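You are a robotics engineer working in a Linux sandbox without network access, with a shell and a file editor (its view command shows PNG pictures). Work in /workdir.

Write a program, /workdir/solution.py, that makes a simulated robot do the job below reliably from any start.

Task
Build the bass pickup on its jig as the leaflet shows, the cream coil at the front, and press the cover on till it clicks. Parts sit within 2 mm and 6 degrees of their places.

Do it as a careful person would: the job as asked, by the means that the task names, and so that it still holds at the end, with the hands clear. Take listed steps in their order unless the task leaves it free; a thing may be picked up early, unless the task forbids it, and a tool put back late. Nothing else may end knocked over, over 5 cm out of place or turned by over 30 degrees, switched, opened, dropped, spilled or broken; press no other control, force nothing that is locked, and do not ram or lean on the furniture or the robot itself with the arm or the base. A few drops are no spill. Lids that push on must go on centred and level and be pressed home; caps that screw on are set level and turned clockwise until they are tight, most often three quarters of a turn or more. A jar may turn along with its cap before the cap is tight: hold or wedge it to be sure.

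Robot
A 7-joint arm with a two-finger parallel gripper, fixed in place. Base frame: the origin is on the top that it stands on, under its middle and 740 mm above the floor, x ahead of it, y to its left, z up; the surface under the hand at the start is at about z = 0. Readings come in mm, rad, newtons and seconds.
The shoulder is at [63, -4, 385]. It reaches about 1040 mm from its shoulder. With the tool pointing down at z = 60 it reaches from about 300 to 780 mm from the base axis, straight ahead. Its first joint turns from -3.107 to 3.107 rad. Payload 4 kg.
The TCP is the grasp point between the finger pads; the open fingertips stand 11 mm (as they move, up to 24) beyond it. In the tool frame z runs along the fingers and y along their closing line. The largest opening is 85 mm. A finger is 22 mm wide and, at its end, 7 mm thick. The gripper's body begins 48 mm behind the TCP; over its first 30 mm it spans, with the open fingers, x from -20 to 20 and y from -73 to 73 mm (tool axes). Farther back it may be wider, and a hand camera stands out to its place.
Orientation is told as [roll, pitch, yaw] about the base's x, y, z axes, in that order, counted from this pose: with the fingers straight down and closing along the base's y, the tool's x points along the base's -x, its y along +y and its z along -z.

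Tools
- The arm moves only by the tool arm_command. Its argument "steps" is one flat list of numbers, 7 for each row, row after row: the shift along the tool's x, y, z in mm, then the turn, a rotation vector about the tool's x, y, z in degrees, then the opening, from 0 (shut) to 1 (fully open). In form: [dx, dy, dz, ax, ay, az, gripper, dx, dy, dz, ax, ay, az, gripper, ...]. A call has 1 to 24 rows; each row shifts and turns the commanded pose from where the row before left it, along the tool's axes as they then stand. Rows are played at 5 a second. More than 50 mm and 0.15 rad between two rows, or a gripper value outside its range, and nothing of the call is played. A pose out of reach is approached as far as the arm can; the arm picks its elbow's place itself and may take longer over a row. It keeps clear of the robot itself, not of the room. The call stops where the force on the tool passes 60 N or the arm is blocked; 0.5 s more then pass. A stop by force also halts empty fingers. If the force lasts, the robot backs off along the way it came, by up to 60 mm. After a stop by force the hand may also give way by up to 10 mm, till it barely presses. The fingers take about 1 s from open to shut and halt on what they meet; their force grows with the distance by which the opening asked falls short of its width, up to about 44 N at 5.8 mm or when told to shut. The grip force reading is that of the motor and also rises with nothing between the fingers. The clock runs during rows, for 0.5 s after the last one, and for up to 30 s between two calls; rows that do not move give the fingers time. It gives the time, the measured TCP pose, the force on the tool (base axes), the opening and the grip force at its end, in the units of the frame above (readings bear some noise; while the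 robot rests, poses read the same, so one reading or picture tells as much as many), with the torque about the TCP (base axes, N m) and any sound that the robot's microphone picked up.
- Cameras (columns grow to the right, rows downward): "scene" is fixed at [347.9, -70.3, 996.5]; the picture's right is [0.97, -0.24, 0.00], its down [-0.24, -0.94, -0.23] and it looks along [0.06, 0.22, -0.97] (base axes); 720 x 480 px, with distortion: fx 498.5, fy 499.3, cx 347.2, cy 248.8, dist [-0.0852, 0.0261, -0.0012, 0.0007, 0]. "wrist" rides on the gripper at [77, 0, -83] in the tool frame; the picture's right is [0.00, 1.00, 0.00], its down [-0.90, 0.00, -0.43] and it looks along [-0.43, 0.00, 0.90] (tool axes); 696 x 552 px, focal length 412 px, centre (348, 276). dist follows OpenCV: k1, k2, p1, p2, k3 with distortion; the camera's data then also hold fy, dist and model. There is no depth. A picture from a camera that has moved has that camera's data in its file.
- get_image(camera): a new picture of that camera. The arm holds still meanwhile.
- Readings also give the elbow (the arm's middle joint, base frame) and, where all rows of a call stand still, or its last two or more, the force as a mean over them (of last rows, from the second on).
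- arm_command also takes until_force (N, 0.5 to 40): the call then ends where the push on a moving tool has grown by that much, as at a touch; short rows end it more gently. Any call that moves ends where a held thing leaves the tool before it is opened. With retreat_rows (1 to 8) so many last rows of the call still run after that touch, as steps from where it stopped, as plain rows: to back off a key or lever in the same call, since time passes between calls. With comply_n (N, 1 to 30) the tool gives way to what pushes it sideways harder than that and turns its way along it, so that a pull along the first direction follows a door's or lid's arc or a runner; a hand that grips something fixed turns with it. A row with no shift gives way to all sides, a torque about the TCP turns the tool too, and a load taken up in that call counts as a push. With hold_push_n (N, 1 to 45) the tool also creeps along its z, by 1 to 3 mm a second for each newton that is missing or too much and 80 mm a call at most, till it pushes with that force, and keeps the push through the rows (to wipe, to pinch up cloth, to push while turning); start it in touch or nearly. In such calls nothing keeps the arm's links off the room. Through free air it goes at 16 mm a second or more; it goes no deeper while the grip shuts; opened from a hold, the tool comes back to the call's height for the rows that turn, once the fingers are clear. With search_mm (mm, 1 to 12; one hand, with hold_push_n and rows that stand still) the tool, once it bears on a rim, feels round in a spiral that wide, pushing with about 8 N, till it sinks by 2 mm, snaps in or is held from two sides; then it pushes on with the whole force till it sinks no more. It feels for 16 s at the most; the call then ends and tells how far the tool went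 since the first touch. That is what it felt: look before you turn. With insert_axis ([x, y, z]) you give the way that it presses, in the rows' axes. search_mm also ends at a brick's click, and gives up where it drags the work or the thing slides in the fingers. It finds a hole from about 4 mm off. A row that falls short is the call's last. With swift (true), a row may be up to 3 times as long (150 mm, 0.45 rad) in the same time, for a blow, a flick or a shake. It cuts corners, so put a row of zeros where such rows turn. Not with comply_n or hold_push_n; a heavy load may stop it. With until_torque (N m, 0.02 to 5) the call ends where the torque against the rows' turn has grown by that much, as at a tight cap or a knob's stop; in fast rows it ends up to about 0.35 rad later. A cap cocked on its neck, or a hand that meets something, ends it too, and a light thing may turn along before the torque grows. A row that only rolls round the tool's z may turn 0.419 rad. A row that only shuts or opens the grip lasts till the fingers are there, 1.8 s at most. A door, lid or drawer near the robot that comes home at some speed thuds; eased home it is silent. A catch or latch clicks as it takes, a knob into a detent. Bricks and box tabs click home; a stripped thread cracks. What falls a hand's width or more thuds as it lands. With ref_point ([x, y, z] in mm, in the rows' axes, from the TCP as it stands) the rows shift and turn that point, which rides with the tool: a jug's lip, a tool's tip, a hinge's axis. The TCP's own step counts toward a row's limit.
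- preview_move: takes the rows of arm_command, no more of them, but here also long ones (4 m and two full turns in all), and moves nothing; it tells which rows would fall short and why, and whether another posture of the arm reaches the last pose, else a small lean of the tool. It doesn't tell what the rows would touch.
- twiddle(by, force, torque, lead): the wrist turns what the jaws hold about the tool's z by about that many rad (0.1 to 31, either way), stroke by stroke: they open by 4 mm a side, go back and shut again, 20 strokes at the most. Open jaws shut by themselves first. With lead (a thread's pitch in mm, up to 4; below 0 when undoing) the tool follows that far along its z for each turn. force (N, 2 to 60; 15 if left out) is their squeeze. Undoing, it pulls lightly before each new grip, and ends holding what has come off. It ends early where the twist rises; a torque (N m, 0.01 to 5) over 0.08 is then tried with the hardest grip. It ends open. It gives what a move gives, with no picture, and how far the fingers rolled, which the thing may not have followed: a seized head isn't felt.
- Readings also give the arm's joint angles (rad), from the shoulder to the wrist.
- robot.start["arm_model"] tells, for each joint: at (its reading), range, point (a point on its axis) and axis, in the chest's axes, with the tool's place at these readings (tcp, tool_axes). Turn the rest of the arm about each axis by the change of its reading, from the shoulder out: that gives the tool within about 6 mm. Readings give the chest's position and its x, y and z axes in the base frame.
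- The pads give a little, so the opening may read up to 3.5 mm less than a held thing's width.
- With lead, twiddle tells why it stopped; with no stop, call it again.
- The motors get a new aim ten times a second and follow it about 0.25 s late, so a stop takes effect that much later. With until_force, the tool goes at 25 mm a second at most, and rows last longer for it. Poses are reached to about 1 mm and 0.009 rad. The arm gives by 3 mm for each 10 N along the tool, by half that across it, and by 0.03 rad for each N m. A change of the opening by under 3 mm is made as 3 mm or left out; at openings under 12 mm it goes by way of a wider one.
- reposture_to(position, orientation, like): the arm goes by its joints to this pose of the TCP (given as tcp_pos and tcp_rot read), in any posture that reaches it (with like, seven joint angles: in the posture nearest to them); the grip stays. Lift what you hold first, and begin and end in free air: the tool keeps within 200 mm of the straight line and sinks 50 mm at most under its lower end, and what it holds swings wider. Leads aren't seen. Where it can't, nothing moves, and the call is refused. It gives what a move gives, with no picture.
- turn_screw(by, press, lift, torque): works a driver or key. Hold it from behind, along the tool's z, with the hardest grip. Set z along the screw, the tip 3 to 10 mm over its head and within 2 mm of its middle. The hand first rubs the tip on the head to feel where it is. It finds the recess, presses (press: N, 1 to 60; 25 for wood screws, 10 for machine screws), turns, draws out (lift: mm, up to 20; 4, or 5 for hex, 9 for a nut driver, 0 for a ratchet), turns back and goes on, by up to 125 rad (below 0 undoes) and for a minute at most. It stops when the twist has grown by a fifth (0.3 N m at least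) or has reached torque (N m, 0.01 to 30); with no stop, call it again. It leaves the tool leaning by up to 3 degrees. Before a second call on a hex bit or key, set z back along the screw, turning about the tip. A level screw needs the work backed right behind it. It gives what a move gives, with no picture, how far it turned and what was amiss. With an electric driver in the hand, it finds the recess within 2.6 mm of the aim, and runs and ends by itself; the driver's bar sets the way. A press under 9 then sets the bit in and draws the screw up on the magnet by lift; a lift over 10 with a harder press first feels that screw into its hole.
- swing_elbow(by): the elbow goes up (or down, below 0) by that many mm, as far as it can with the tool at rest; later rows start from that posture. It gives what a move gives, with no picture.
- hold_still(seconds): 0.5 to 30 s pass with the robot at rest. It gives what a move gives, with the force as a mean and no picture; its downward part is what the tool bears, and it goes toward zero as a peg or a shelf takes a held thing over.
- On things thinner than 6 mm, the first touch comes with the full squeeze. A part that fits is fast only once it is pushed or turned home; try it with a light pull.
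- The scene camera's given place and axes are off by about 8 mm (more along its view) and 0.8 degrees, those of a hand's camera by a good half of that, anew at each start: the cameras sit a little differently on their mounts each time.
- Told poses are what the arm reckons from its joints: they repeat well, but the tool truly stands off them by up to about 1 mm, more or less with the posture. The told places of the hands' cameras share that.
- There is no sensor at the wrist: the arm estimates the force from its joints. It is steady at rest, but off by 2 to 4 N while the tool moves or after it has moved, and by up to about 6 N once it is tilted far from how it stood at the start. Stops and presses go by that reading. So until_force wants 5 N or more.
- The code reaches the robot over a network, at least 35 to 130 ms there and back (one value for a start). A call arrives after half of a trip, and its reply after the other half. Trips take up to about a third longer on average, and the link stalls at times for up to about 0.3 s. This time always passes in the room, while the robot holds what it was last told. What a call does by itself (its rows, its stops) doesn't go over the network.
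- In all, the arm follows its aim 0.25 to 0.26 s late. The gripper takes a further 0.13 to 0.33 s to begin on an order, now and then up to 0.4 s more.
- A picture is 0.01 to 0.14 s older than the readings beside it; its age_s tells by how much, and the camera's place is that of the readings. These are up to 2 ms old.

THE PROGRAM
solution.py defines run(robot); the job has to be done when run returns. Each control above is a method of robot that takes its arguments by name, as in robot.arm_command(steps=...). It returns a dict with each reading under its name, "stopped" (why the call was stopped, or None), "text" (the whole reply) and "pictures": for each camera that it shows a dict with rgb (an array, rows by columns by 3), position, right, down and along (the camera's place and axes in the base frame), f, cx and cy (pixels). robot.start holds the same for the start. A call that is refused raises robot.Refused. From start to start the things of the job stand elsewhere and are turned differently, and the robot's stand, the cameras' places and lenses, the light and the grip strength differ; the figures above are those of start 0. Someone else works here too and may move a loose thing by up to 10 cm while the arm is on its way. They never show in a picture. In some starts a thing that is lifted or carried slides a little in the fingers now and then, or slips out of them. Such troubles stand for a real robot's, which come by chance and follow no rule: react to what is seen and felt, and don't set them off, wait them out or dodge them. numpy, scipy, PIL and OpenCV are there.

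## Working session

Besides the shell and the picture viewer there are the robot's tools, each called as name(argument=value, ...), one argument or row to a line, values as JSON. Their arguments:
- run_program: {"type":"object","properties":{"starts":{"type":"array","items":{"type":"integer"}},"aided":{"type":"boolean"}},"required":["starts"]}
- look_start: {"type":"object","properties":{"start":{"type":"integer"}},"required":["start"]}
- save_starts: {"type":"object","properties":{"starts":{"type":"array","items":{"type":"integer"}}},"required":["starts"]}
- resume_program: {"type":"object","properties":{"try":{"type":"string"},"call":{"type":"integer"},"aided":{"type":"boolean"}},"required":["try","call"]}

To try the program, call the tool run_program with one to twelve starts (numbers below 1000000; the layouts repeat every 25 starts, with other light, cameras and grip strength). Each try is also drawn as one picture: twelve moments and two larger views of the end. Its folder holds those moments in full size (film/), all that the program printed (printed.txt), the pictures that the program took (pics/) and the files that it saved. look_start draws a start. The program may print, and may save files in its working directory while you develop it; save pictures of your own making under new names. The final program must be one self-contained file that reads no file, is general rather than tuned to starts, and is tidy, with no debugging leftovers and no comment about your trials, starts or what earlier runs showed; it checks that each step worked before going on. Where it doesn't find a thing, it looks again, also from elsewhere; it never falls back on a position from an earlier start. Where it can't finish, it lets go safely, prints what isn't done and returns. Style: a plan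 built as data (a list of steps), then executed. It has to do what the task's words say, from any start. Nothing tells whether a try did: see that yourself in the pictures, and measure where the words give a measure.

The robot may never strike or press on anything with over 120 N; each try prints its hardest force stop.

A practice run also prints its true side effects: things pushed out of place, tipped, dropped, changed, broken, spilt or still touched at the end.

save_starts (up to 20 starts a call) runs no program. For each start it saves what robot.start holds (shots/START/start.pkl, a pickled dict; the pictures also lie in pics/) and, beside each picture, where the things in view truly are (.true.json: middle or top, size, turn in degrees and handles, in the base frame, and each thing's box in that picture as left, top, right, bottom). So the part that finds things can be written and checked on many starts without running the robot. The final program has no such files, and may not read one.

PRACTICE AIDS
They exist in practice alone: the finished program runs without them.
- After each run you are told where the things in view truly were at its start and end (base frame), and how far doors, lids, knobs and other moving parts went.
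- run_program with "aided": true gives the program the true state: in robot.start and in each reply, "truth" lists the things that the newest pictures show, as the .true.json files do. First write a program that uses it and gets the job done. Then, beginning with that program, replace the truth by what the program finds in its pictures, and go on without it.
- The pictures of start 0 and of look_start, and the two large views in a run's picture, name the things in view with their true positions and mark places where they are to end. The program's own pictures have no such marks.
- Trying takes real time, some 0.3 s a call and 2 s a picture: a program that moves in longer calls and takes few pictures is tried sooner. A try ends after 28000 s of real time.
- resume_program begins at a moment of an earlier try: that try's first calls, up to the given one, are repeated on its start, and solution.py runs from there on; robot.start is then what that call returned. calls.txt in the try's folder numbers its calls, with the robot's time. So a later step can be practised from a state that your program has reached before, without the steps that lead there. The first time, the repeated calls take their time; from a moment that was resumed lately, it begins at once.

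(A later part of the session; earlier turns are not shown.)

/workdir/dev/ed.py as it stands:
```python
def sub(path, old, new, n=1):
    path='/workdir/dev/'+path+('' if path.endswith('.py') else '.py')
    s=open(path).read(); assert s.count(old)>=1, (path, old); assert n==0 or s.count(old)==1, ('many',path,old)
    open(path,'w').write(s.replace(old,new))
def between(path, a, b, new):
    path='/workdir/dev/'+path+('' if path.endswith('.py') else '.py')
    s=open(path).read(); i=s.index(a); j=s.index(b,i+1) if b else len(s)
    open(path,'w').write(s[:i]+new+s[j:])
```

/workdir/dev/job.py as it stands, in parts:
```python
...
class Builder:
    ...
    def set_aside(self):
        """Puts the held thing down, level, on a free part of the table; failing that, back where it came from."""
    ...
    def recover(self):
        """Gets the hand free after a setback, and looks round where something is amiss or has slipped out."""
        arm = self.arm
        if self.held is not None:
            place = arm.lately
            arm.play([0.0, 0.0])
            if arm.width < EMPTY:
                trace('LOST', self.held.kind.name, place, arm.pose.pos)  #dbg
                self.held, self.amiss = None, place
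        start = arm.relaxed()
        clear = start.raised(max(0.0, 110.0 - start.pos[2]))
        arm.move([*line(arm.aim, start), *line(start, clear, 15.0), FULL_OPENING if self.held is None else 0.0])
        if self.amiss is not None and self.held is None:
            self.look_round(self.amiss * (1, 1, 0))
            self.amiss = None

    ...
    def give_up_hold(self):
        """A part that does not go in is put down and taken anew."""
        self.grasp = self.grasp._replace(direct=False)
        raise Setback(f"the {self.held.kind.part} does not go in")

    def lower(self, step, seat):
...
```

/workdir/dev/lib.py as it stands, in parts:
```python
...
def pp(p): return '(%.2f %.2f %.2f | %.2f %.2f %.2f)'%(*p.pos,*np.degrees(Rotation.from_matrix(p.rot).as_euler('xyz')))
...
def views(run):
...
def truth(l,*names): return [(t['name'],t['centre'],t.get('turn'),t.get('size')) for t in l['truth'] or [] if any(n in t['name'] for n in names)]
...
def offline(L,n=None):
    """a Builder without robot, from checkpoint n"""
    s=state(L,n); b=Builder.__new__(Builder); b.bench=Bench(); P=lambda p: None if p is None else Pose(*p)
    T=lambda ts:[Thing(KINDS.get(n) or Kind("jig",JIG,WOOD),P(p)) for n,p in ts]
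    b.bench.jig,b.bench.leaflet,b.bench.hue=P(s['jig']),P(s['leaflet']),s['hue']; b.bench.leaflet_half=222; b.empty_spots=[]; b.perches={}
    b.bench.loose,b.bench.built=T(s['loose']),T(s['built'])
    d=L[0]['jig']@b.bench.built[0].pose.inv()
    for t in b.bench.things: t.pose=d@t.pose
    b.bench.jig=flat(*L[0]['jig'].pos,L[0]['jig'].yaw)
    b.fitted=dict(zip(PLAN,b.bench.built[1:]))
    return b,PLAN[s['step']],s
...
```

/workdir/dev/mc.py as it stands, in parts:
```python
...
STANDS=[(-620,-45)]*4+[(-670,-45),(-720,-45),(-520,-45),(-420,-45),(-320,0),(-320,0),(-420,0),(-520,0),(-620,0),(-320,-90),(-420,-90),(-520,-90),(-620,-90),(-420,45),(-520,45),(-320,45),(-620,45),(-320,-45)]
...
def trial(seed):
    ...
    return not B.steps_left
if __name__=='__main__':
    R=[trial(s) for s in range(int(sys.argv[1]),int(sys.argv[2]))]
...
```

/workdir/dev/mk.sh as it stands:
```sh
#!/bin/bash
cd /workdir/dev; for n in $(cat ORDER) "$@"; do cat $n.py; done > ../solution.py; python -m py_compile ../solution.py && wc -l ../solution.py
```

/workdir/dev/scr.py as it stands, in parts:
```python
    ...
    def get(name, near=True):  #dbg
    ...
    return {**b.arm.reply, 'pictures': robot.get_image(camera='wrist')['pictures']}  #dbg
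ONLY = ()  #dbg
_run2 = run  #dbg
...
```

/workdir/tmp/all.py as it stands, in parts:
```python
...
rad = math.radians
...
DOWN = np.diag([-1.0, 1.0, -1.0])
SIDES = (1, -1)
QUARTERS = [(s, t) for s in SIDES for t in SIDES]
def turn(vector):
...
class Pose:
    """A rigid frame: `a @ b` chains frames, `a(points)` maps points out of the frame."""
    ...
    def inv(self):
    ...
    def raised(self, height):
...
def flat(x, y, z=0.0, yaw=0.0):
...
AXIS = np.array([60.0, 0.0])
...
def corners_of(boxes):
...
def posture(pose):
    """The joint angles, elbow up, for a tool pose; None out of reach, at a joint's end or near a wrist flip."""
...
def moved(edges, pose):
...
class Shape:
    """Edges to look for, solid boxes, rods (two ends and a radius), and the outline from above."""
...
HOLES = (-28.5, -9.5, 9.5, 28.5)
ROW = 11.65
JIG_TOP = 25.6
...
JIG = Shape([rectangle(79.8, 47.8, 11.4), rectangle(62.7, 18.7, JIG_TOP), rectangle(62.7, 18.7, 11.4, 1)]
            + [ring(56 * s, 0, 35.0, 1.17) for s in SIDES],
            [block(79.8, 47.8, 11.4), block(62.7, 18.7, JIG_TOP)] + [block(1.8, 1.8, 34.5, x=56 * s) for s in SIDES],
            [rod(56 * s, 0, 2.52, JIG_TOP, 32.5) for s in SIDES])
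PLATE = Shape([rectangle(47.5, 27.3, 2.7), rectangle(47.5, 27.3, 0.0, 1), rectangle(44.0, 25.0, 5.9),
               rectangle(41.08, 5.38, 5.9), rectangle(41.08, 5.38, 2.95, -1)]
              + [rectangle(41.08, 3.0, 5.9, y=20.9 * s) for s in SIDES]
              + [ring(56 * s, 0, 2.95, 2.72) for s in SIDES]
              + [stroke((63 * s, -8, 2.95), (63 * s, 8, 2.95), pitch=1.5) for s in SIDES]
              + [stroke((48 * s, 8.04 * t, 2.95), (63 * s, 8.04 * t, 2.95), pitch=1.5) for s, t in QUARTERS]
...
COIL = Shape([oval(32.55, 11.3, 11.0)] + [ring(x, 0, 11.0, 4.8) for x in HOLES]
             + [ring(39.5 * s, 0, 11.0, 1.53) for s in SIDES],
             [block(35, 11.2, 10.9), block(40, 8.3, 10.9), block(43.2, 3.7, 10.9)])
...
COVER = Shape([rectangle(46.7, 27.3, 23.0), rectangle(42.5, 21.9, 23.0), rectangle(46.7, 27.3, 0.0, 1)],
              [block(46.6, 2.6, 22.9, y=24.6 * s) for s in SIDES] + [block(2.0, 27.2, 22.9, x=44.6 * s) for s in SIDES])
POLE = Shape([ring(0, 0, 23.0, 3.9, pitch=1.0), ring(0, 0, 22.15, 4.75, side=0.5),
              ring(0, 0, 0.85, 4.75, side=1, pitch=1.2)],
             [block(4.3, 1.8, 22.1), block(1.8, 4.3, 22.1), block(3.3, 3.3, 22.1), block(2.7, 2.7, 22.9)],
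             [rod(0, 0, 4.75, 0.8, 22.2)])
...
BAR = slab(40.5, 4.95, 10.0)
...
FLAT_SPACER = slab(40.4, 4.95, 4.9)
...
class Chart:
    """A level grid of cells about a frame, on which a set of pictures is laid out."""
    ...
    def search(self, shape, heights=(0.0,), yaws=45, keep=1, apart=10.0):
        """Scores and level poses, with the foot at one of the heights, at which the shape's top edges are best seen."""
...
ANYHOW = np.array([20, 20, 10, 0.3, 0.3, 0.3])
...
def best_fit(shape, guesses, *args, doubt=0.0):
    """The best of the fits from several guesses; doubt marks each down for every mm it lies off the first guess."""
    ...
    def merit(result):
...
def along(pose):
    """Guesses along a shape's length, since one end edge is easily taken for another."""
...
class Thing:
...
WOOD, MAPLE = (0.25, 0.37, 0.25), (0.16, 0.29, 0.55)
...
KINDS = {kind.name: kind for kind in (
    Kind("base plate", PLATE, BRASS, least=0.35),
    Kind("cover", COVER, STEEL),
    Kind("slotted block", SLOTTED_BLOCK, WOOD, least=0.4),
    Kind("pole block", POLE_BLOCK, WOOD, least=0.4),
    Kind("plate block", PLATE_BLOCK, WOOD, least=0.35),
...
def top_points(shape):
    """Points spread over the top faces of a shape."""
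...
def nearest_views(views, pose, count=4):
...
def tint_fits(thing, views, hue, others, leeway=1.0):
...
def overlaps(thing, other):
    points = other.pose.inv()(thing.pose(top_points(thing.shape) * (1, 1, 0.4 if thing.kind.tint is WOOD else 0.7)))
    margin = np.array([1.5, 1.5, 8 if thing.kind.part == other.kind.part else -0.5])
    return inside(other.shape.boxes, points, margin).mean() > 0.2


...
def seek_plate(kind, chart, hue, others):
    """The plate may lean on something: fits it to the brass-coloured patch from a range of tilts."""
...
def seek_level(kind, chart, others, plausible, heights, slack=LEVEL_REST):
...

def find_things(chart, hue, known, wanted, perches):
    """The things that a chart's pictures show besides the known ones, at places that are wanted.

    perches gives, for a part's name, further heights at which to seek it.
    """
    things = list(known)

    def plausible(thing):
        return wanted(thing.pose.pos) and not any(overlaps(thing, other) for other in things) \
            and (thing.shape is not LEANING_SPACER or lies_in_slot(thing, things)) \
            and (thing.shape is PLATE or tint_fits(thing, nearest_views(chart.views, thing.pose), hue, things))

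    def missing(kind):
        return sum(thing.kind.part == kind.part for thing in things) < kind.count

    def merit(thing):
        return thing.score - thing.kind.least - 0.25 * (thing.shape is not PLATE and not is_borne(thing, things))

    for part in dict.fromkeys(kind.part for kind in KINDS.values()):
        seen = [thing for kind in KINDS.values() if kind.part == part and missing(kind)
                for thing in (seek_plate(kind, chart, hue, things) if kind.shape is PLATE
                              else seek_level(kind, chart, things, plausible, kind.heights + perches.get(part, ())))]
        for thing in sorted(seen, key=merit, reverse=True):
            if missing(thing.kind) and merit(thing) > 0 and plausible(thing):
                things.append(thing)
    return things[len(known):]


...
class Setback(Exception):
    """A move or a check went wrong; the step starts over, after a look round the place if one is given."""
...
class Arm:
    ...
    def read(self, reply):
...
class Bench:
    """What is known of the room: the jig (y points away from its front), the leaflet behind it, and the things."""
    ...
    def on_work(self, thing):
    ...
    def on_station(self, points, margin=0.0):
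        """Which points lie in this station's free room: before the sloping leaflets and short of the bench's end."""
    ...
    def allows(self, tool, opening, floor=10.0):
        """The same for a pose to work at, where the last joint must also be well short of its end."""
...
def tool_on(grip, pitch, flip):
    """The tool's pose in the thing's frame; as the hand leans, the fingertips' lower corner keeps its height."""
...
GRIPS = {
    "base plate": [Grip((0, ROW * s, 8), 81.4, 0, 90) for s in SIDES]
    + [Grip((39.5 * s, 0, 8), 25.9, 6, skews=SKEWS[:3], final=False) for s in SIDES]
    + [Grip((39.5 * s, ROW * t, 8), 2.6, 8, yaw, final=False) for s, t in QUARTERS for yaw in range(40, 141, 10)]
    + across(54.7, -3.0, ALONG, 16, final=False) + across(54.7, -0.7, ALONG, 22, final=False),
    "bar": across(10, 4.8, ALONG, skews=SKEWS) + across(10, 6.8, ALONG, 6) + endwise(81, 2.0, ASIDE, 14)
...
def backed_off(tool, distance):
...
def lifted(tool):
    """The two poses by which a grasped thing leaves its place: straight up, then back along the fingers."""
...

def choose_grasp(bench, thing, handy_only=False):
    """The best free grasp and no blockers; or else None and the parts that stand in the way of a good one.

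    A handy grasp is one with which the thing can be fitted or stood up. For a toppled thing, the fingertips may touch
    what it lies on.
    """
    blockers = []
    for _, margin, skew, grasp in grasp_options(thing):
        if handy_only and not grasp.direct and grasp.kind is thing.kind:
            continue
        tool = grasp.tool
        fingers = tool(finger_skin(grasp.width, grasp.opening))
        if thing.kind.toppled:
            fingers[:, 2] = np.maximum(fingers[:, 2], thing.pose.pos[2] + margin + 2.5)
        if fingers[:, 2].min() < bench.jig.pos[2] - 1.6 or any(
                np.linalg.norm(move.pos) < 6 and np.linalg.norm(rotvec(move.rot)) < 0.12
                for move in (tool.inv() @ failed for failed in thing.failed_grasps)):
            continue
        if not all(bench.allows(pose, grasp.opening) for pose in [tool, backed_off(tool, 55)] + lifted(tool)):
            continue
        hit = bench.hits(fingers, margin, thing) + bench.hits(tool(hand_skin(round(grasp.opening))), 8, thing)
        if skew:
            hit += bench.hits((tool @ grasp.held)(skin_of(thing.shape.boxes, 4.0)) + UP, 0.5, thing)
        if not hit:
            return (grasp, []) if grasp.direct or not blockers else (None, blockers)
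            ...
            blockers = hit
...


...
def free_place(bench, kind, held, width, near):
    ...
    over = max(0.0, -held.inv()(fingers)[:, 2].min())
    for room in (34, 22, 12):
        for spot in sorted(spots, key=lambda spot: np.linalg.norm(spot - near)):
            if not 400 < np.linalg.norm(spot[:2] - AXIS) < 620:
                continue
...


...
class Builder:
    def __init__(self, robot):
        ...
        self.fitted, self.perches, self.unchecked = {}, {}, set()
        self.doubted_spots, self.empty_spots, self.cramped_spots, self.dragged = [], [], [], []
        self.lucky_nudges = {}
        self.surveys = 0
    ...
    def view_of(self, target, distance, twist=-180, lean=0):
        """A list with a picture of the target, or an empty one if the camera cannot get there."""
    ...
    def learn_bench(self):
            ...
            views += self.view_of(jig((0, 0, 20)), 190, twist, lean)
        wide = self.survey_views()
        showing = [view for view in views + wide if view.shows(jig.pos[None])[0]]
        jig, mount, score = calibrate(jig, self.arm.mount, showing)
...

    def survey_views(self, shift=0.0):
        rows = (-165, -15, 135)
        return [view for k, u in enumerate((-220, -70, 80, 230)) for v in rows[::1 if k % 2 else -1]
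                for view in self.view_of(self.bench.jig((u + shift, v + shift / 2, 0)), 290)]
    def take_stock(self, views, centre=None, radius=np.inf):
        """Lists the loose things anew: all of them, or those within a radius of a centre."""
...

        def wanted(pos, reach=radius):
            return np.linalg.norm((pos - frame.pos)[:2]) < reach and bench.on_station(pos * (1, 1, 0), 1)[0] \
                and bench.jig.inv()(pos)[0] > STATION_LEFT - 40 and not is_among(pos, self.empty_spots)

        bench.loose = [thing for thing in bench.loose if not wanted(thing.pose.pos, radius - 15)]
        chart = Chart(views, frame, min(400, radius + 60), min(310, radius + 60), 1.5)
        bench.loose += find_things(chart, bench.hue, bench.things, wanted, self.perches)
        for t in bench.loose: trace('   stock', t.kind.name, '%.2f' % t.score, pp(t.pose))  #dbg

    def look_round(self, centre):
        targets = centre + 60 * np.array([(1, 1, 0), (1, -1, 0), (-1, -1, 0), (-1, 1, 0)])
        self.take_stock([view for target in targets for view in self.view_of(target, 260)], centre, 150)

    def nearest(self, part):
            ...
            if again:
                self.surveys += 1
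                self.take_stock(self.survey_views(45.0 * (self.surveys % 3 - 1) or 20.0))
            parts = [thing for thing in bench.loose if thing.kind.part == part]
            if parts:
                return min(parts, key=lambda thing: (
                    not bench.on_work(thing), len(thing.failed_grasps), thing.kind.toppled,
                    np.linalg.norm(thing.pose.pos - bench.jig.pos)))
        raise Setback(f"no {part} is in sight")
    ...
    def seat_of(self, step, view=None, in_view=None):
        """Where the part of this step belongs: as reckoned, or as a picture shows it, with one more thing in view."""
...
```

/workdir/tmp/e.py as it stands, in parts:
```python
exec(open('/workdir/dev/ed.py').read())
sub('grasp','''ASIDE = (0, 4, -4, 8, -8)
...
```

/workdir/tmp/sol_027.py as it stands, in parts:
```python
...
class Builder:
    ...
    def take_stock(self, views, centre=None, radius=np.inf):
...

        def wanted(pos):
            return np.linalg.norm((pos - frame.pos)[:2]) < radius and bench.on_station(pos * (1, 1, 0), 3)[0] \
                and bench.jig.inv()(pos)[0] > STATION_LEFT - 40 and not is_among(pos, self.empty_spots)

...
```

```bash
cd /workdir; cat > tmp/v3.py <<'E'
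exec(open('/workdir/dev/lib.py').read())
def seek_propped(kind, chart, others, plausible, heights):
    for degrees in [(0, 13, 0), (0, -13, 0)] + [(28, 0, 0), (-28, 0, 0)] * (kind.shape is not BAR):
        tilt = Pose(rot=turn(np.radians(degrees)))
        tilt = tilt.raised(-tilt(np.vstack(corners_of(kind.shape.boxes)))[:, 2].min())
        for score, guess in chart.search(Shape([moved(kind.shape.outline, tilt)]), heights, 45, 100, 6.0):
            if score > 0.6 * kind.least and plausible(Thing(kind, guess @ tilt)):
                pose, agreement = best_fit(kind.shape, along(guess @ tilt)[:5], nearest_views(chart.views, guess), ANYHOW, others)
                print('   ',degrees,'%.2f %.2f'%(score,agreement),pp(guess),pp(pose),plausible(Thing(kind,pose)))
                yield Thing(kind, pose, (score + agreement) / 2)
for run,rng,name,c,H in (('059_start262',(8,20),'bar',None,(0,)),('056_start237',(125,129),'cover',1,(0,12,27,39)),('056_start240',(117,121),'cover',1,(0,12,27,39))):
    V,L=views(run); n=max(int(f.split('_')[-1][:-4]) for f in glob.glob(L[0]['run']+'/state_*'))
    b,step,s=offline(L,n if c else None); bench=b.bench; vs=V[rng[0]:rng[1]]
    chart=Chart(vs,bench.jig,*((210,210) if c else (400,310)),1.5)
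    others=[t for t in bench.things if t.kind.name!=name]
    def plausible(t): return bench.on_station(t.pose.pos*(1,1,0),1)[0] and not any(overlaps(t,o) for o in others) and tint_fits(t,nearest_views(vs,t.pose),bench.hue,others)
    t0=time.time(); print(run,truth(L[rng[0]+1],name)); r=list(seek_propped(KINDS[name],chart,others,plausible,H)); print(time.time()-t0)
E
python tmp/v3.py
```

```text
059_start262 [('ceramic bar', [502.0, -25.0, 14.0], None, [81.0, 10.0, 10.0])]
    (0, 13, 0) 0.60 0.74 (499.90 -25.98 0.00 | 0.00 0.00 95.05) (501.35 -25.76 8.43 | -5.99 12.14 94.28) True
    (0, 13, 0) 0.45 0.32 (656.07 -342.99 0.00 | 0.00 0.00 51.05) (657.36 -337.83 0.17 | -1.30 5.61 46.93) True
    (0, 13, 0) 0.44 0.28 (666.67 -332.38 0.00 | 0.00 0.00 51.05) (668.75 -327.88 5.77 | 5.23 13.26 49.68) True
    (0, 13, 0) 0.41 0.33 (907.45 -343.85 0.00 | 0.00 0.00 -40.95) (904.35 -342.18 12.30 | 3.14 6.88 -44.81) True
    (0, 13, 0) 0.40 0.26 (646.54 -352.55 0.00 | 0.00 0.00 51.05) (649.72 -344.74 2.89 | 2.60 13.93 52.47) True
    (0, 13, 0) 0.38 0.30 (499.00 -224.32 0.00 | 0.00 0.00 43.05) (502.36 -220.85 9.44 | 0.34 12.27 44.17) True
    (0, 13, 0) 0.37 0.34 (708.12 -437.35 0.00 | 0.00 0.00 -28.95) (707.79 -437.09 4.72 | 0.73 0.30 -26.18) True
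    (0, -13, 0) 0.47 0.28 (656.07 -342.99 0.00 | 0.00 0.00 39.05) (655.75 -338.54 2.71 | 8.73 -12.80 40.35) True
    (0, -13, 0) 0.39 0.34 (906.39 -342.79 0.00 | 0.00 0.00 -44.95) (905.41 -342.43 12.74 | 7.30 -11.76 -48.29) True
    (0, -13, 0) 0.38 0.36 (506.42 -216.89 0.00 | 0.00 0.00 43.05) (500.63 -221.99 9.91 | 3.03 -1.20 44.98) True
    (0, -13, 0) 0.38 0.26 (479.03 -456.62 0.00 | 0.00 0.00 -32.95) (479.38 -454.94 10.33 | -3.19 -19.76 -27.28) False
    (0, -13, 0) 0.36 0.30 (575.29 -122.44 0.00 | 0.00 0.00 39.05) (571.14 -124.61 9.65 | 1.28 -13.95 37.18) False
    (0, -13, 0) 0.36 0.26 (668.90 -470.26 0.00 | 0.00 0.00 -32.95) (672.20 -470.77 5.93 | 0.91 -9.69 -30.39) True
    (0, -13, 0) 0.36 0.38 (590.31 -336.68 0.00 | 0.00 0.00 131.05) (589.89 -337.01 11.21 | 4.69 -13.31 131.75) True
    (0, -13, 0) 0.36 0.29 (561.51 -132.00 0.00 | 0.00 0.00 39.05) (566.71 -127.53 11.50 | 0.30 -18.51 37.96) False
9.504252195358276
056_start237 [('pickup cover', [597.0, -271.0, 51.0], None, [93.0, 54.0, 23.0])]
    (0, 13, 0) 0.54 0.37 (596.07 -272.48 27.00 | 0.00 0.00 131.05) (594.66 -268.89 37.41 | -0.87 12.81 134.06) True
    (0, 13, 0) 0.52 0.33 (591.82 -266.12 12.00 | 0.00 0.00 -44.95) (594.19 -269.34 26.60 | -3.07 6.13 -44.03) True
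    (0, 13, 0) 0.44 0.27 (572.64 -145.22 39.00 | 0.00 0.00 127.05) (568.69 -144.73 46.94 | 0.78 14.50 125.58) False
    (0, 13, 0) 0.33 0.25 (648.08 -322.29 0.00 | 0.00 0.00 47.05) (643.28 -320.23 4.89 | 4.99 12.35 48.72) False
    (0, 13, 0) 0.32 0.26 (559.93 -166.45 39.00 | 0.00 0.00 131.05) (553.07 -164.36 46.20 | 4.21 10.66 131.26) True
    (0, 13, 0) 0.32 0.21 (724.33 -167.38 39.00 | 0.00 0.00 119.05) (727.08 -172.75 53.13 | 1.60 13.27 119.87) True
    (0, 13, 0) 0.31 0.25 (605.60 -252.32 12.00 | 0.00 0.00 -44.95) (608.78 -251.24 23.59 | 7.90 11.97 -44.03) False
    (0, 13, 0) 0.31 0.28 (517.48 -141.02 12.00 | 0.00 0.00 -44.95) (512.81 -136.88 16.35 | 1.75 15.72 -47.09) True
    (0, 13, 0) 0.30 0.23 (614.09 -256.56 27.00 | 0.00 0.00 -44.95) (613.08 -257.20 34.62 | -0.66 10.13 -44.36) True
    (0, -13, 0) 0.75 0.72 (597.13 -271.42 27.00 | 0.00 0.00 -44.95) (598.96 -272.20 39.14 | 0.13 -13.21 -44.18) True
    (0, -13, 0) 0.37 0.31 (613.03 -255.50 27.00 | 0.00 0.00 -44.95) (613.50 -257.28 39.46 | -0.63 -13.10 -43.62) True
    (0, -13, 0) 0.35 0.34 (539.74 -118.73 0.00 | 0.00 0.00 123.05) (531.57 -110.75 3.93 | -1.59 -11.36 122.89) False
    (0, -13, 0) 0.34 0.25 (691.67 -446.36 0.00 | 0.00 0.00 -24.95) (693.42 -449.69 4.12 | 0.97 -11.15 -25.86) False
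    (0, -13, 0) 0.33 0.25 (620.46 -258.68 39.00 | 0.00 0.00 -40.95) (619.67 -258.10 48.00 | -0.00 -12.92 -41.88) True
    (28, 0, 0) 0.38 0.15 (691.42 -126.04 0.00 | 0.00 0.00 131.05) (694.25 -128.95 12.60 | 29.21 3.05 130.16) True
    (28, 0, 0) 0.37 0.24 (697.79 -140.88 12.00 | 0.00 0.00 123.05) (697.11 -138.33 23.20 | 29.60 2.44 122.85) True
    (28, 0, 0) 0.37 0.24 (706.29 -157.85 27.00 | 0.00 0.00 123.05) (705.51 -155.36 35.20 | 31.14 1.23 122.55) True
    (28, 0, 0) 0.37 0.30 (690.60 -438.93 0.00 | 0.00 0.00 -24.95) (693.55 -441.25 9.56 | 31.91 3.62 -26.82) False
    (28, 0, 0) 0.37 0.21 (591.83 -274.61 39.00 | 0.00 0.00 131.05) (593.04 -275.08 51.94 | 24.78 2.46 131.17) True
    (28, 0, 0) 0.34 0.22 (681.86 -114.38 0.00 | 0.00 0.00 131.05) (679.00 -110.93 11.86 | 29.52 0.43 133.83) True
    (28, 0, 0) 0.34 0.26 (515.35 -134.66 0.00 | 0.00 0.00 -44.95) (508.40 -126.45 11.13 | 30.65 4.00 -45.36) True
    (28, 0, 0) 0.31 0.26 (642.77 -310.63 0.00 | 0.00 0.00 43.05) (642.94 -308.76 11.80 | 29.25 -2.67 44.45) True
    (28, 0, 0) 0.31 0.30 (847.46 -292.44 0.00 | 0.00 0.00 131.05) (847.61 -295.29 16.95 | 28.14 -12.32 139.31) True
    (28, 0, 0) 0.30 0.16 (723.28 -187.53 39.00 | 0.00 0.00 123.05) (721.54 -182.82 50.61 | 28.13 0.42 123.90) True
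    (-28, 0, 0) 0.38 0.29 (597.14 -282.03 39.00 | 0.00 0.00 -44.95) (600.31 -283.80 52.73 | -24.08 0.11 -44.97) True
    (-28, 0, 0) 0.36 0.19 (688.23 -122.86 0.00 | 0.00 0.00 -44.95) (688.60 -122.04 11.25 | -26.32 -0.36 -46.06) True
    (-28, 0, 0) 0.36 0.21 (706.27 -138.75 0.00 | 0.00 0.00 -44.95) (710.23 -142.98 13.77 | -27.82 0.91 -45.30) True
    (-28, 0, 0) 0.34 0.22 (615.16 -272.47 39.00 | 0.00 0.00 127.05) (617.19 -277.24 50.97 | -26.03 -0.74 127.04) True
    (-28, 0, 0) 0.34 0.27 (533.47 -239.65 0.00 | 0.00 0.00 43.05) (533.85 -238.40 11.02 | -27.34 -0.56 43.78) True
    (-28, 0, 0) 0.33 0.21 (714.78 -159.96 12.00 | 0.00 0.00 -44.95) (712.36 -157.87 23.88 | -32.09 0.29 -45.72) True
    (-28, 0, 0) 0.32 0.40 (848.53 -293.50 0.00 | 0.00 0.00 -44.95) (853.27 -296.44 9.25 | -28.67 0.07 -45.98) True
    (-28, 0, 0) 0.32 0.24 (684.25 -455.91 0.00 | 0.00 0.00 -24.95) (687.75 -458.08 8.59 | -25.78 -2.33 -24.50) True
    (-28, 0, 0) 0.32 0.18 (689.30 -134.52 12.00 | 0.00 0.00 -44.95) (691.69 -134.89 20.86 | -28.25 1.56 -45.00) True
    (-28, 0, 0) 0.31 0.26 (517.47 -134.66 0.00 | 0.00 0.00 131.05) (517.25 -135.65 9.03 | -30.15 1.58 135.47) True
    (-28, 0, 0) 0.30 0.25 (817.77 -296.70 39.00 | 0.00 0.00 -44.95) (813.66 -296.14 55.45 | -28.03 1.45 -45.15) True
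    (-28, 0, 0) 0.30 0.45 (844.29 -299.86 12.00 | 0.00 0.00 -44.95) (849.68 -295.64 15.36 | -25.72 4.17 -43.35) True
14.180798292160034
056_start240 [('pickup cover', [648.0, -297.0, 39.0], None, [93.0, 54.0, 23.0])]
    (0, 13, 0) 0.37 0.24 (659.33 -300.11 12.00 | 0.00 0.00 95.06) (659.33 -297.98 22.18 | -0.37 12.95 96.28) True
    (0, 13, 0) 0.37 0.28 (648.72 -298.00 0.00 | 0.00 0.00 91.06) (646.49 -297.17 10.12 | 4.80 9.89 91.92) True
    (0, 13, 0) 0.35 0.32 (507.47 -133.75 0.00 | 0.00 0.00 -44.94) (507.41 -131.75 11.02 | 2.05 12.60 -47.36) True
    (0, 13, 0) 0.34 0.34 (669.70 -94.33 39.00 | 0.00 0.00 123.06) (669.03 -96.94 47.02 | 4.40 13.32 122.54) True
    (0, 13, 0) 0.34 0.24 (691.29 -431.59 0.00 | 0.00 0.00 131.06) (691.95 -429.43 10.17 | -3.77 18.87 133.14) True
    (0, 13, 0) 0.33 0.27 (608.15 -60.46 0.00 | 0.00 0.00 131.06) (604.85 -56.20 9.34 | 1.54 12.33 133.06) True
    (0, 13, 0) 0.32 0.34 (527.62 -139.03 12.00 | 0.00 0.00 -40.94) (521.13 -133.38 19.60 | 0.76 11.47 -43.94) True
    (0, 13, 0) 0.31 0.25 (690.22 -419.93 0.00 | 0.00 0.00 -44.94) (697.00 -426.79 9.22 | 0.61 -0.73 -44.64) False
    (0, 13, 0) 0.31 0.24 (617.71 -74.23 0.00 | 0.00 0.00 123.06) (612.81 -64.58 5.95 | -4.35 12.63 122.96) True
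    (0, -13, 0) 0.40 0.27 (660.38 -292.68 27.00 | 0.00 0.00 83.06) (658.91 -291.27 35.61 | 3.47 -14.63 82.85) True
    (0, -13, 0) 0.35 0.28 (695.53 -425.23 0.00 | 0.00 0.00 -40.94) (696.56 -428.26 7.76 | -2.50 -2.57 -44.04) False
    (0, -13, 0) 0.32 0.29 (599.90 -270.48 27.00 | 0.00 0.00 131.06) (602.15 -273.95 34.95 | 0.16 -15.81 130.89) False
    (0, -13, 0) 0.32 0.23 (690.23 -432.66 0.00 | 0.00 0.00 -40.94) (691.20 -434.81 9.17 | 1.72 -5.43 -44.24) False
    (0, -13, 0) 0.32 0.27 (606.23 -245.01 12.00 | 0.00 0.00 -40.94) (602.16 -245.24 20.04 | -6.12 -13.88 -39.44) True
    (0, -13, 0) 0.31 0.24 (612.61 -253.49 27.00 | 0.00 0.00 -40.94) (608.64 -253.03 36.19 | -2.77 -12.73 -41.85) True
    (0, -13, 0) 0.31 0.37 (542.49 -151.75 12.00 | 0.00 0.00 -36.94) (538.33 -144.91 20.57 | 5.24 -10.99 -38.19) True
    (0, -13, 0) 0.30 0.32 (508.53 -134.81 0.00 | 0.00 0.00 131.06) (507.72 -131.87 11.32 | -2.32 -12.51 132.65) True
    (28, 0, 0) 0.51 0.46 (642.35 -295.88 12.00 | 0.00 0.00 91.06) (640.24 -296.13 25.31 | 34.39 0.54 92.09) True
    (28, 0, 0) 0.46 0.31 (697.64 -418.86 0.00 | 0.00 0.00 -44.94) (699.88 -420.59 10.33 | 31.77 1.93 -45.70) False
    (28, 0, 0) 0.36 0.22 (650.60 -87.99 27.00 | 0.00 0.00 127.06) (649.49 -88.10 41.22 | 29.04 3.15 126.96) True
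    (28, 0, 0) 0.33 0.39 (575.50 -269.44 0.00 | 0.00 0.00 -44.94) (578.37 -271.81 14.53 | 29.28 -0.48 -44.97) True
    (28, 0, 0) 0.32 0.29 (526.57 -144.34 0.00 | 0.00 0.00 -40.94) (525.53 -144.88 11.46 | 28.31 -0.40 -40.94) True
    (28, 0, 0) 0.32 0.19 (628.37 -123.01 39.00 | 0.00 0.00 131.06) (631.76 -125.50 50.51 | 26.78 0.25 130.14) True
    (28, 0, 0) 0.32 0.22 (679.63 -436.91 0.00 | 0.00 0.00 131.06) (679.36 -441.03 13.03 | 35.89 -1.72 133.44) False
    (28, 0, 0) 0.31 0.55 (673.98 -124.02 39.00 | 0.00 0.00 127.06) (682.56 -128.56 62.29 | 14.51 3.76 128.14) True
    (28, 0, 0) 0.31 0.18 (638.99 -135.73 39.00 | 0.00 0.00 131.06) (639.70 -135.04 50.59 | 26.41 1.98 129.20) True
    (28, 0, 0) 0.31 0.28 (679.29 -133.56 39.00 | 0.00 0.00 131.06) (675.42 -134.13 44.43 | 41.72 -6.16 133.84) True
    (28, 0, 0) 0.31 0.19 (619.87 -112.41 39.00 | 0.00 0.00 131.06) (615.61 -106.05 49.96 | 26.51 1.52 129.44) True
    (28, 0, 0) 0.31 0.26 (606.01 -47.73 0.00 | 0.00 0.00 -40.94) (602.38 -46.20 12.57 | 21.49 -1.89 -41.88) True
    (-28, 0, 0) 0.42 0.22 (698.70 -419.92 0.00 | 0.00 0.00 131.06) (700.42 -422.36 13.45 | -29.73 1.70 132.24) False
    (-28, 0, 0) 0.39 0.25 (663.56 -293.74 0.00 | 0.00 0.00 91.06) (660.59 -296.01 9.74 | -24.76 0.82 92.09) True
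    (-28, 0, 0) 0.36 0.33 (524.47 -163.43 27.00 | 0.00 0.00 -40.94) (523.73 -161.53 37.28 | -25.02 -0.66 -40.91) True
    (-28, 0, 0) 0.34 0.28 (682.81 -435.85 12.00 | 0.00 0.00 -44.94) (682.57 -441.40 23.27 | -34.17 0.03 -44.98) True
    (-28, 0, 0) 0.33 0.27 (536.22 -238.73 0.00 | 0.00 0.00 43.06) (539.46 -234.97 14.24 | -27.48 -1.58 43.32) True
    (-28, 0, 0) 0.31 0.39 (577.62 -271.56 0.00 | 0.00 0.00 131.06) (581.63 -275.55 13.19 | -26.59 1.29 134.69) False
12.639610052108765
```

```bash
cd /workdir; cp -r dev tmp/dev_d; cat > tmp/ed1.py <<'E'
exec(open('/workdir/dev/ed.py').read())
sub('find','''def find_things(chart, hue, known, wanted, perches):
    """The things that a chart's pictures show besides the known ones, at places that are wanted.

    perches gives, for a part's name, further heights at which to seek it.
    """''','''PROPS = {BAR: [(0, 13)], FLAT_SPACER: [(0, 13)], COIL: [(0, 13), (25, 0)], COVER: [(0, 13), (20, 0), (40, 0)]}


def seek_propped(kind, chart, others, plausible, heights):
    """Seeks a part that lies with one end or one side on something, its lowest corner at one of the heights."""
    for (roll, pitch), side in itertools.product(PROPS.get(kind.shape, ()), SIDES):
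        tilt = Pose(rot=turn(np.radians([roll, pitch, 0]) * side))
        tilt = tilt.raised(-tilt(np.vstack(corners_of(kind.shape.boxes)))[:, 2].min())
        for score, guess in chart.search(Shape([moved(kind.shape.outline, tilt)]), heights, 45, 100, 6.0):
            if score > kind.least and plausible(Thing(kind, guess @ tilt)):
                views = nearest_views(chart.views, guess)
                pose, agreement = best_fit(kind.shape, along(guess @ tilt), views, ANYHOW, others)
                yield Thing(kind, pose, (score + agreement) / 2 - 0.1)


def find_things(chart, hue, known, wanted, perches, distrust):
    """The things that a chart's pictures show besides the known ones, at places that are wanted.

    perches gives, for a part's name, further heights at which to seek it; distrust ranks a place down.
    """''')
sub('find','''        seen = [thing for kind in KINDS.values() if kind.part == part and missing(kind)
                for thing in (seek_plate(kind, chart, hue, things) if kind.shape is PLATE
                              else seek_level(kind, chart, things, plausible, kind.heights + perches.get(part, ())))]
        for thing in sorted(seen, key=merit, reverse=True):
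''','''        kinds, more = [kind for kind in KINDS.values() if kind.part == part and missing(kind)], perches.get(part, ())
        seen = [thing for kind in kinds for thing in (
            seek_plate(kind, chart, hue, things) if kind.shape is PLATE
            else seek_level(kind, chart, things, plausible, kind.heights + more))]
        if not any(merit(thing) > 0.15 and plausible(thing) for thing in seen):
            seen += [thing for kind in kinds for thing in seek_propped(kind, chart, things, plausible, (0, 12) + more)]
        for thing in sorted(seen, key=lambda thing: distrust(thing.pose.pos) - merit(thing)):
''')
sub('job','''        self.doubted_spots, self.empty_spots, self.cramped_spots, self.dragged = [], [], [], []
        self.lucky_nudges = {}''','''        self.troubled_spots, self.doubted_spots, self.empty_spots, self.cramped_spots = [], [], [], []
        self.dragged, self.lucky_nudges = [], {}''')
sub('job','''        wide = self.survey_views()
''','''        wide = self.survey_views()
''')
sub('job','''    def survey_views(self, shift=0.0):
        rows = (-165, -15, 135)
''','''    def survey_views(self):
        """Pictures of the whole station, each time from other places than the time before."""
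        shift, rows = (0, 20, 45, -45)[self.surveys % 4], (-165, -15, 135)
        self.surveys += 1
''')
sub('job','''        bench.loose += find_things(chart, bench.hue, bench.things, wanted, self.perches)
''','''        bench.loose += find_things(chart, bench.hue, bench.things, wanted, self.perches,
                                   lambda pos: 0.06 * self.troubles_at(pos))
''')
sub('job','''    def look_round(self, centre):
        targets = centre + 60 * np.array([(1, 1, 0), (1, -1, 0), (-1, -1, 0), (-1, 1, 0)])
        self.take_stock([view for target in targets for view in self.view_of(target, 260)], centre, 150)
''','''    def troubles_at(self, pos):
        return sum(np.linalg.norm((pos - spot)[:2]) < 15 for spot in self.troubled_spots)

    def look_round(self, centre):
        """Lists the things round a spot anew; every third time at the same spot, those of the whole station."""
        self.troubled_spots.append(centre)
        targets = centre + 60 * np.array([(1, 1, 0), (1, -1, 0), (-1, -1, 0), (-1, 1, 0)])
        views = [view for target in targets for view in self.view_of(target, 260)]
        if self.troubles_at(centre) % 3:
            self.take_stock(views, centre, 150)
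        else:
            self.take_stock(views + self.survey_views())
''')
sub('job','''                self.surveys += 1
                self.take_stock(self.survey_views(45.0 * (self.surveys % 3 - 1) or 20.0))
''','''                self.take_stock(self.survey_views())
''')
E
python tmp/ed1.py; sed -i 's/b.empty_spots=\[\]; b.perches={}/b.empty_spots=[]; b.troubled_spots=[]; b.perches={}/' dev/lib.py; grep -c troubled dev/lib.py; grep -n "surveys\|troubled" dev/rs.py dev/x*.py | head -3
cat > tmp/v3.py <<'E'
exec(open('/workdir/dev/lib.py').read())
trace=lambda *a:None
for run,rng,name,c in (('059_start262',(8,20),'bar',None),('056_start237',(125,129),'cover',1),('056_start240',(117,121),'cover',1)):
    V,L=views(run); n=max(int(f.split('_')[-1][:-4]) for f in glob.glob(L[0]['run']+'/state_*'))
    b,step,s=offline(L,n if c else None); bench=b.bench; vs=V[rng[0]:rng[1]]
    bench.loose=[t for t in bench.loose if t.kind.name!=name]
    if c: b.perches={'cover':(28.6,49.6)}; bench.built.append(Thing(KINDS['pole piece'],b.seat_of(step)))
    t0=time.time(); b.take_stock(vs,*((bench.jig.pos,150) if c else ())); 
    for t in bench.loose:
        if t.kind.part==name:
            g,bl=choose_grasp(bench,t); print(run,'%.2f'%t.score,pp(t.pose),g and (pp(g.tool@Pose(rot=DOWN)),g.direct,g.width),bl)
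    print(time.time()-t0)
E
python tmp/v3.py
```

```text
2
059_start262 0.56 (501.35 -25.76 8.43 | -5.99 12.14 94.28) ('(495.70 6.54 32.84 | -6.64 28.05 92.41)', True, 10) []
42.09661293029785
056_start237 0.63 (598.96 -272.20 39.14 | 0.14 -13.21 -44.18) ('(594.51 -267.96 65.31 | -0.14 13.21 135.82)', True, 54.6) []
10.545621156692505
056_start240 0.61 (639.91 -296.70 31.34 | 45.19 0.08 91.91) ('(659.27 -251.39 61.46 | 0.08 -13.19 -178.11)', False, 4.2) []
13.373582601547241
```

```bash
cd /workdir; export OMP_NUM_THREADS=1; for s in 38 121; do python dev/mc.py $s $((s+1)) -v 2>&1 | grep -B3 -m1 SETBACK | cut -c1-150; done; timeout 100 python -u dev/mc.py 116 117 -v 2>&1 | grep -B3 -m1 SETBACK | cut -c1-150
```

```text
aside (530.33 -403.05 0.00 | 0.00 0.00 79.40)
  down [ 0.  0. -3.] [0. 0. 0.]
take pole piece (-60.00 -140.00 0.00 | 0.00 0.00 124.40) r 619 tilt 0 True
SETBACK no free way for the arm
take pole piece (-27.86 184.31 0.00 | 0.00 0.00 30.38) r 749 tilt 8 True
DONE pole piece into hole 3 of the cream coil 0 call 0
take pole piece (-145.79 -129.53 0.00 | 0.00 0.00 157.71) r 535 tilt 0 True
SETBACK no free way for the arm
take base plate (51.42 -136.99 0.00 | 0.00 0.00 -170.25) r 731 tilt 0 False
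aside None
  down [ 0.  0. -3.] [0. 0. 0.]
SETBACK no free place on the table
```

```bash
cd /workdir; cat > tmp/ed1.py <<'E'
exec(open('/workdir/dev/ed.py').read())
sub('grasp','''def choose_grasp(bench, thing, handy_only=False):''','''def reaches_holes(bench, held):
    """Whether a pole piece that is held like this can be brought over the hole that is farthest from the arm."""
    holes = [bench.jig @ flat(HOLES[-1] * s, ROW * t, JIG_TOP + 30) for s, t in QUARTERS]
    far = max(holes, key=lambda hole: np.linalg.norm(hole.pos[:2] - AXIS))
    return any(posture(far @ flat(0, 0, 0, rad(yaw)) @ held.inv()) is not None for yaw in range(0, 360, 30))


def choose_grasp(bench, thing, handy_only=False):''')
sub('grasp','''        if not all(bench.allows(pose, grasp.opening) for pose in [tool, backed_off(tool, 55)] + lifted(tool)):
            continue
''','''        if not all(bench.allows(pose, grasp.opening) for pose in [tool, backed_off(tool, 55)] + lifted(tool)) \\
                or thing.shape is POLE and not reaches_holes(bench, grasp.held):
            continue
''')
sub('grasp','''    for room in (34, 22, 12):
''','''    for room, reach in ((34, 620), (22, 620), (22, 700), (12, 700)):
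''')
sub('grasp','''AXIS) < 620:''','''AXIS) < reach:''')
E
python tmp/ed1.py; export OMP_NUM_THREADS=1; cat > tmp/m5.py <<'E'
import sys; sys.argv=['x']
exec(open('/workdir/dev/mc.py').read().replace("if __name__=='__main__':","if 0:"))
b=Bench()
for u,yaw in sorted(set(STANDS)):
    b.jig=flat(0,0,0,rad(yaw))@flat(-u,230)
    print(u,yaw,[reaches_holes(b,tool_on(GRIPS['pole piece'][0],p,0).inv()) for p in (0,8,-8,16)],end='; ')
for s in (38,121,116): print(trial(s))
E
timeout 550 python tmp/m5.py
```

```text
-720 -45 [False, True, True, True]; -670 -45 [True, True, True, True]; -620 -90 [True, True, True, True]; -620 -45 [True, True, True, True]; -620 0 [True, True, True, True]; -620 45 [True, True, True, True]; -520 -90 [True, True, True, True]; -520 -45 [True, True, True, True]; -520 0 [True, True, True, True]; -520 45 [True, True, True, True]; -420 -90 [True, True, True, True]; -420 -45 [True, True, True, True]; -420 0 [True, True, True, True]; -420 45 [True, True, True, True]; -320 -90 [True, True, True, True]; -320 -45 [True, True, True, True]; -320 0 [True, True, True, True]; -320 45 [True, True, True, True]; True
True
True
```

```bash
cd /workdir; grep -c ^DONE runs/056_start238/trace.txt runs/056_start241/trace.txt; n=$(grep -c ^DONE runs/056_start238/trace.txt); S="[^lp]\|pole block\|plate" W=110 dev/t2.sh 056_start238 $n $n | head -44
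```

```text
runs/056_start238/trace.txt:13
runs/056_start241/trace.txt:6
DONE pole into hole 2 of the black coil 1048.3 call 526
#145 again pole [((0.3), '(627.9 -361.0 8.5 | 0 0 0)', )]
take pole tool (627.9 -361.0 46.0 | 0 0 130.0) 9.5 22 T
 shut (-0.4 0.1 -0.3 | -0.1 0.2 0) 0 31.7
 miss (-0.4 0.1 -0.3 | -0.1 0.2 0) 0.0
!! the fingers missed the pole
 stock pole 1.0 (487.8 -304.3 -0.1 | 0 0 -125.5)
 stock lying pole 0.5 (501.9 -307.9 0 | 0 0 -2.4)
#150 again lying pole [((0.6), '(502.0 -302.9 0 | 0 0 174.7)', )]
blocked by pole
#151 again pole [((0.3), '(484.9 -303.0 -0.1 | 0 0 0)', )]
take pole tool (487.8 -304.3 37.3 | 0 0 134.5) 9.5 22 T
 shut (0.6 0.2 -1.0 | 0 0.2 0) 0 33.4
 miss (0.6 0.2 -1.0 | 0 0.2 0) 0.0
!! the fingers missed the pole
blocked by pole
#152 again pole [((0.3), '(500.0 -307.7 -0.1 | 0 0 0)', F), ((0.3), '(486.2 -300.7 -0.1 | 0 0 0)', )]
take pole tool (487.8 -304.3 37.3 | 0 0 164.5) 9.5 22 T
 shut (0.9 0 -0.4 | 0.1 -0.2 0) 0 31.6
 miss (0.9 0 -0.4 | 0.1 -0.2 0) 0.0
!! the fingers missed the pole
 stock pole 1.0 (487.8 -304.3 -0.1 | 0 0 -125.5)
 stock pole 0.5 (621.4 -358.0 8.6 | 0 0 -45.1)
#157 again pole [((0.3), '(627.9 -360.1 8.6 | 0 0 0)', )]
!! the pole is not where it was
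 stock pole 1.0 (487.8 -304.3 -0.1 | 0 0 -125.5)
#162 again pole [((0.3), '(497.6 -311.0 -0.1 | 0 0 0)', ), ((0.3), '(483.8 -303.6 -0.1 | 0 0 0)', )]
take pole tool (487.8 -304.3 37.3 | 0 0 124.5) 9.5 22 T
 shut (-0.3 0.4 -0.1 | -0.1 -0.1 0) 0 32.8
 miss (-0.3 0.4 -0.1 | -0.1 -0.1 0) 0.0
!! the fingers missed the pole
#163 again pole [((0.3), '(493.9 -302.4 -0.1 | 0 0 0)', ), ((0.2), '(493.4 -311.9 -0.1 | 0 0 0)', )]
take pole tool (487.8 -304.3 37.3 | 0 0 174.5) 9.5 22 T
 shut (0.1 0.4 0.2 | 0 0 0) 0 32.8
 miss (0.1 0.4 0.2 | 0 0 0) 0.0
!! the fingers missed the pole
 stock pole 1.0 (487.8 -304.3 -0.1 | 0 0 -125.5)
 stock pole 0.5 (621.9 -355.7 -0.1 | 0 0 -45.1)
#168 again pole [((0.4), '(627.3 -356.1 -0.1 | 0 0 0)', )]
take pole tool (627.3 -356.1 37.3 | 0 0 140.0) 9.5 16 T
 shut (0 0 0.7 | -0.2 -0.1 0) 0 33.1
 miss (0 0 0.7 | -0.2 -0.1 0) 0.0
!! the fingers missed the pole
#169 again pole [((0.4), '(626.6 -356.6 -0.1 | 0 0 0)', )]
```

```bash
cd /workdir; cat > tmp/ed1.py <<'E'
exec(open('/workdir/dev/ed.py').read())
sub('job','''        def wanted(pos, reach=radius):
            return np.linalg.norm((pos - frame.pos)[:2]) < reach and bench.on_station(pos * (1, 1, 0), 1)[0] \\
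''','''        def wanted(pos):
            return np.linalg.norm((pos - frame.pos)[:2]) < radius and bench.on_station(pos * (1, 1, 0), 1)[0] \\
''')
sub('job','''if not wanted(thing.pose.pos, radius - 15)]''','''if np.linalg.norm((thing.pose.pos - frame.pos)[:2]) > radius - 15]''')
sub('job','''                    not bench.on_work(thing), len(thing.failed_grasps), thing.kind.toppled,
                    np.linalg.norm(thing.pose.pos - bench.jig.pos)))''','''                    not bench.on_work(thing), len(thing.failed_grasps) + self.troubles_at(thing.pose.pos) // 2,
                    thing.kind.toppled, np.linalg.norm(thing.pose.pos - bench.jig.pos)))''')
E
python tmp/ed1.py; S="[^lpc]\|pole block\|plate\|cover\|pole piece [0-9.]* ([0-9. -]* -*0\.[0-9]* |" X="ckpt\|  base\|  held\|tucked\|  push\|arm was stopped\|shut" W=110 dev/t2.sh 056_start241 6 6 | head -40
```

```text
DONE black coil onto the back posts 348.5 call 163
#50 again pole [((0.7), '(567.7 -167.5 0.5 | 0 0 0)', ), ((0.3), '(574.6 -171.7 0.5 | 0 0 0)', )]
take pole tool (567.7 -167.5 38.0 | 0 0 150.0) 9.5 22 T
INJ carry pole [-29. -12. 100.]
LOST pole [ 569.2 -199.7 100. ] [ 571.5 -264.6 95.7]
 stock pole 0.7 (570.4 -238.2 29.4 | 0 0 -45.0)
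#55 again pole [((0.6), '(570.2 -238.0 29.4 | 0 0 0)', )]
take pole tool (568.1 -236.2 75.0 | 0 16.0 140.0) 9.5 16 T
 ! 185 400.6 stopped in row 2: the held thing left the tool [] {}
 short stopped in row 2: the held thing left the tool [ 0.9 -0.3 2.99] [-0.3 0.8 0 1.7 0.1 0.2 -0.48]
#56 again pole [((0.5), '(570.6 -236.7 29.4 | 0 0 0)', )]
take pole tool (568.5 -234.9 75.0 | 0 16.0 140.0) 9.5 16 T
 miss (-0.7 0.1 1.9 | -0.1 -0.2 0.2) 0.0
!! the fingers missed the pole
#57 again pole []
!! the pole is not where it was
#62 again pole [((0.4), '(627.4 -356.3 0.4 | 0 0 0)', )]
take pole tool (627.4 -356.3 37.9 | 0 0 140.0) 9.5 16 T
 miss (-0.2 0.2 0.3 | 0.1 0 -0.2) 0.0
!! the fingers missed the pole
#63 again pole [((0.7), '(718.3 -270.6 0.3 | 0 0 0)', ), ((0.3), '(725.4 -274.7 0.3 | 0 0 0)', )]
take pole tool (718.3 -270.6 37.8 | 0 0 160.0) 9.5 22 T
INJ carry pole [ -2. 13. 100.]
LOST pole [ 645.5 -267.4 100. ] [ 572.2 -264.6 96.1]
 stock lying pole 0.5 (646.1 -258.4 11.9 | 0 0 32.7)
 seated (0 0 -1.0 | 0 0 0) 0.4 [0.0 0. 1. ]
#69 again pole [((0.7), '(623.6 -128.1 0 | 0 0 0)', ), ((0.4), '(631.3 -129.9 0 | 0 0 0)', )]
take pole tool (623.6 -128.1 37.4 | 0 0 170.0) 9.5 22 T
INJ carry pole [-28. -11. 96.]
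LOST pole [ 598.3 -196.2 100. ] [ 573. -264. 96.3]
 seated (0 0 -1.4 | 0 0 0) 0.2 [0.0 0 1.42]
 seated (0 0 0 | 0 0 0) 0.2 [0. 0 0.02]
#76 again pole [((0.8), '(413.3 -247.3 0 | 0 0 0)', ), ((0.3), '(421.0 -252.7 0 | 0 0 0)', )]
take pole tool (413.3 -247.3 37.5 | 0 0 150.0) 9.5 22 T
 peck (0, 0) [ 4.8 -0.8 30.24] [-0.7 1.2 2.4]
 peck (-0.7, 0) [ 0.6 -1.1 30.14] [0.3 0.8 1.2]
 peck (0.7, 0) [ 1.6 -1. 30.04] [-1. 1.2 2.3]
 peck (0, 0.6) [ 0.8 -0.2 30.14] [-1.7 0.2 3.2]
 peck (0, -0.6) [ 0.3 -0.4 30.24] [-1.8 0.7 3.4]
 peck (-1.4, 0) [-1.3 -0.1 29.54] [-0.8 -0.6 1.6]
```

```bash
cd /workdir; cat > tmp/ed1.py <<'E'
exec(open('/workdir/dev/ed.py').read())
sub('find','''    points = other.pose.inv()(thing.pose(top_points(thing.shape) * (1, 1, 0.4 if thing.kind.tint is WOOD else 0.7)))
''','''    level = 0.05 if (thing.shape, other.shape) == (POLE, JIG) else 0.4 if thing.kind.tint is WOOD else 0.7
    points = other.pose.inv()(thing.pose(top_points(thing.shape) * (1, 1, level)))
''')
sub('job','''        if self.amiss is not None and self.held is None:
            self.look_round''','''        if self.amiss is not None:
            if self.held is not None:
                self.set_aside()
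            self.look_round''')
sub('job','''        """A part that does not go in is put down and taken anew."""
        self.grasp = self.grasp._replace(direct=False)
        raise Setback(f"the {self.held.kind.part} does not go in")
''','''        """A part that does not go in is put down, and taken anew after a look at the work."""
        raise Setback(f"the {self.held.kind.part} does not go in", self.bench.jig.pos)
''')
E
python tmp/ed1.py; grep -n "amiss" dev/job.py; sed -i "s/^ONLY = ()/ONLY = ('bar on board', 'bar on coil', 'bar on slotted', 'plate on bar', 'plate on board', 'pole on coil', 'pole in cover', 'pole in block')/" dev/scr.py; dev/mk.sh scr; OMP_NUM_THREADS=1 timeout 560 python tmp/t_stock.py 059_start25 059_start260 059_start262 059_start265 2>&1 | cut -c1-220
```

```text
47:        self.held = self.taken = self.grasp = self.amiss = None
324:        """Gets the hand free after a setback, and looks round where something is amiss or has slipped out."""
331:                self.held, self.amiss = None, place
335:        if self.amiss is not None:
338:            self.look_round(self.amiss * (1, 1, 0))
339:            self.amiss = None
579:            self.amiss = self.amiss if setback.place is None else setback.place
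1967 ../solution.py
59_start256 31s ['FALSE tray 0.71 [-328.   32.   -1.]']
59_start257 39s ['MISS black coil [ 73. 113.   6.]', 'FALSE tray 0.65 [-327.   32.   -1.]']
59_start258 30s ['FALSE tray 0.64 [-328.   32.   -1.]']
59_start259 28s ['MISS pole block [-176.  -30.    8.]', 'FALSE pole block 0.70 [-164.  -30.   -0.]', 'FALSE tray 0.78 [-328.   32.   -1.]']
59_start260 35s ['FALSE tray 0.68 [-328.   32.   -1.]']
59_start262 33s ['ok lying pole piece 0.55', 'FALSE tray 0.68 [-328.   32.   -1.]']
59_start265 38s ['MISS black coil [ 26. 102.   6.]', 'FALSE tray 0.67 [-328.   31.   -1.]']
```

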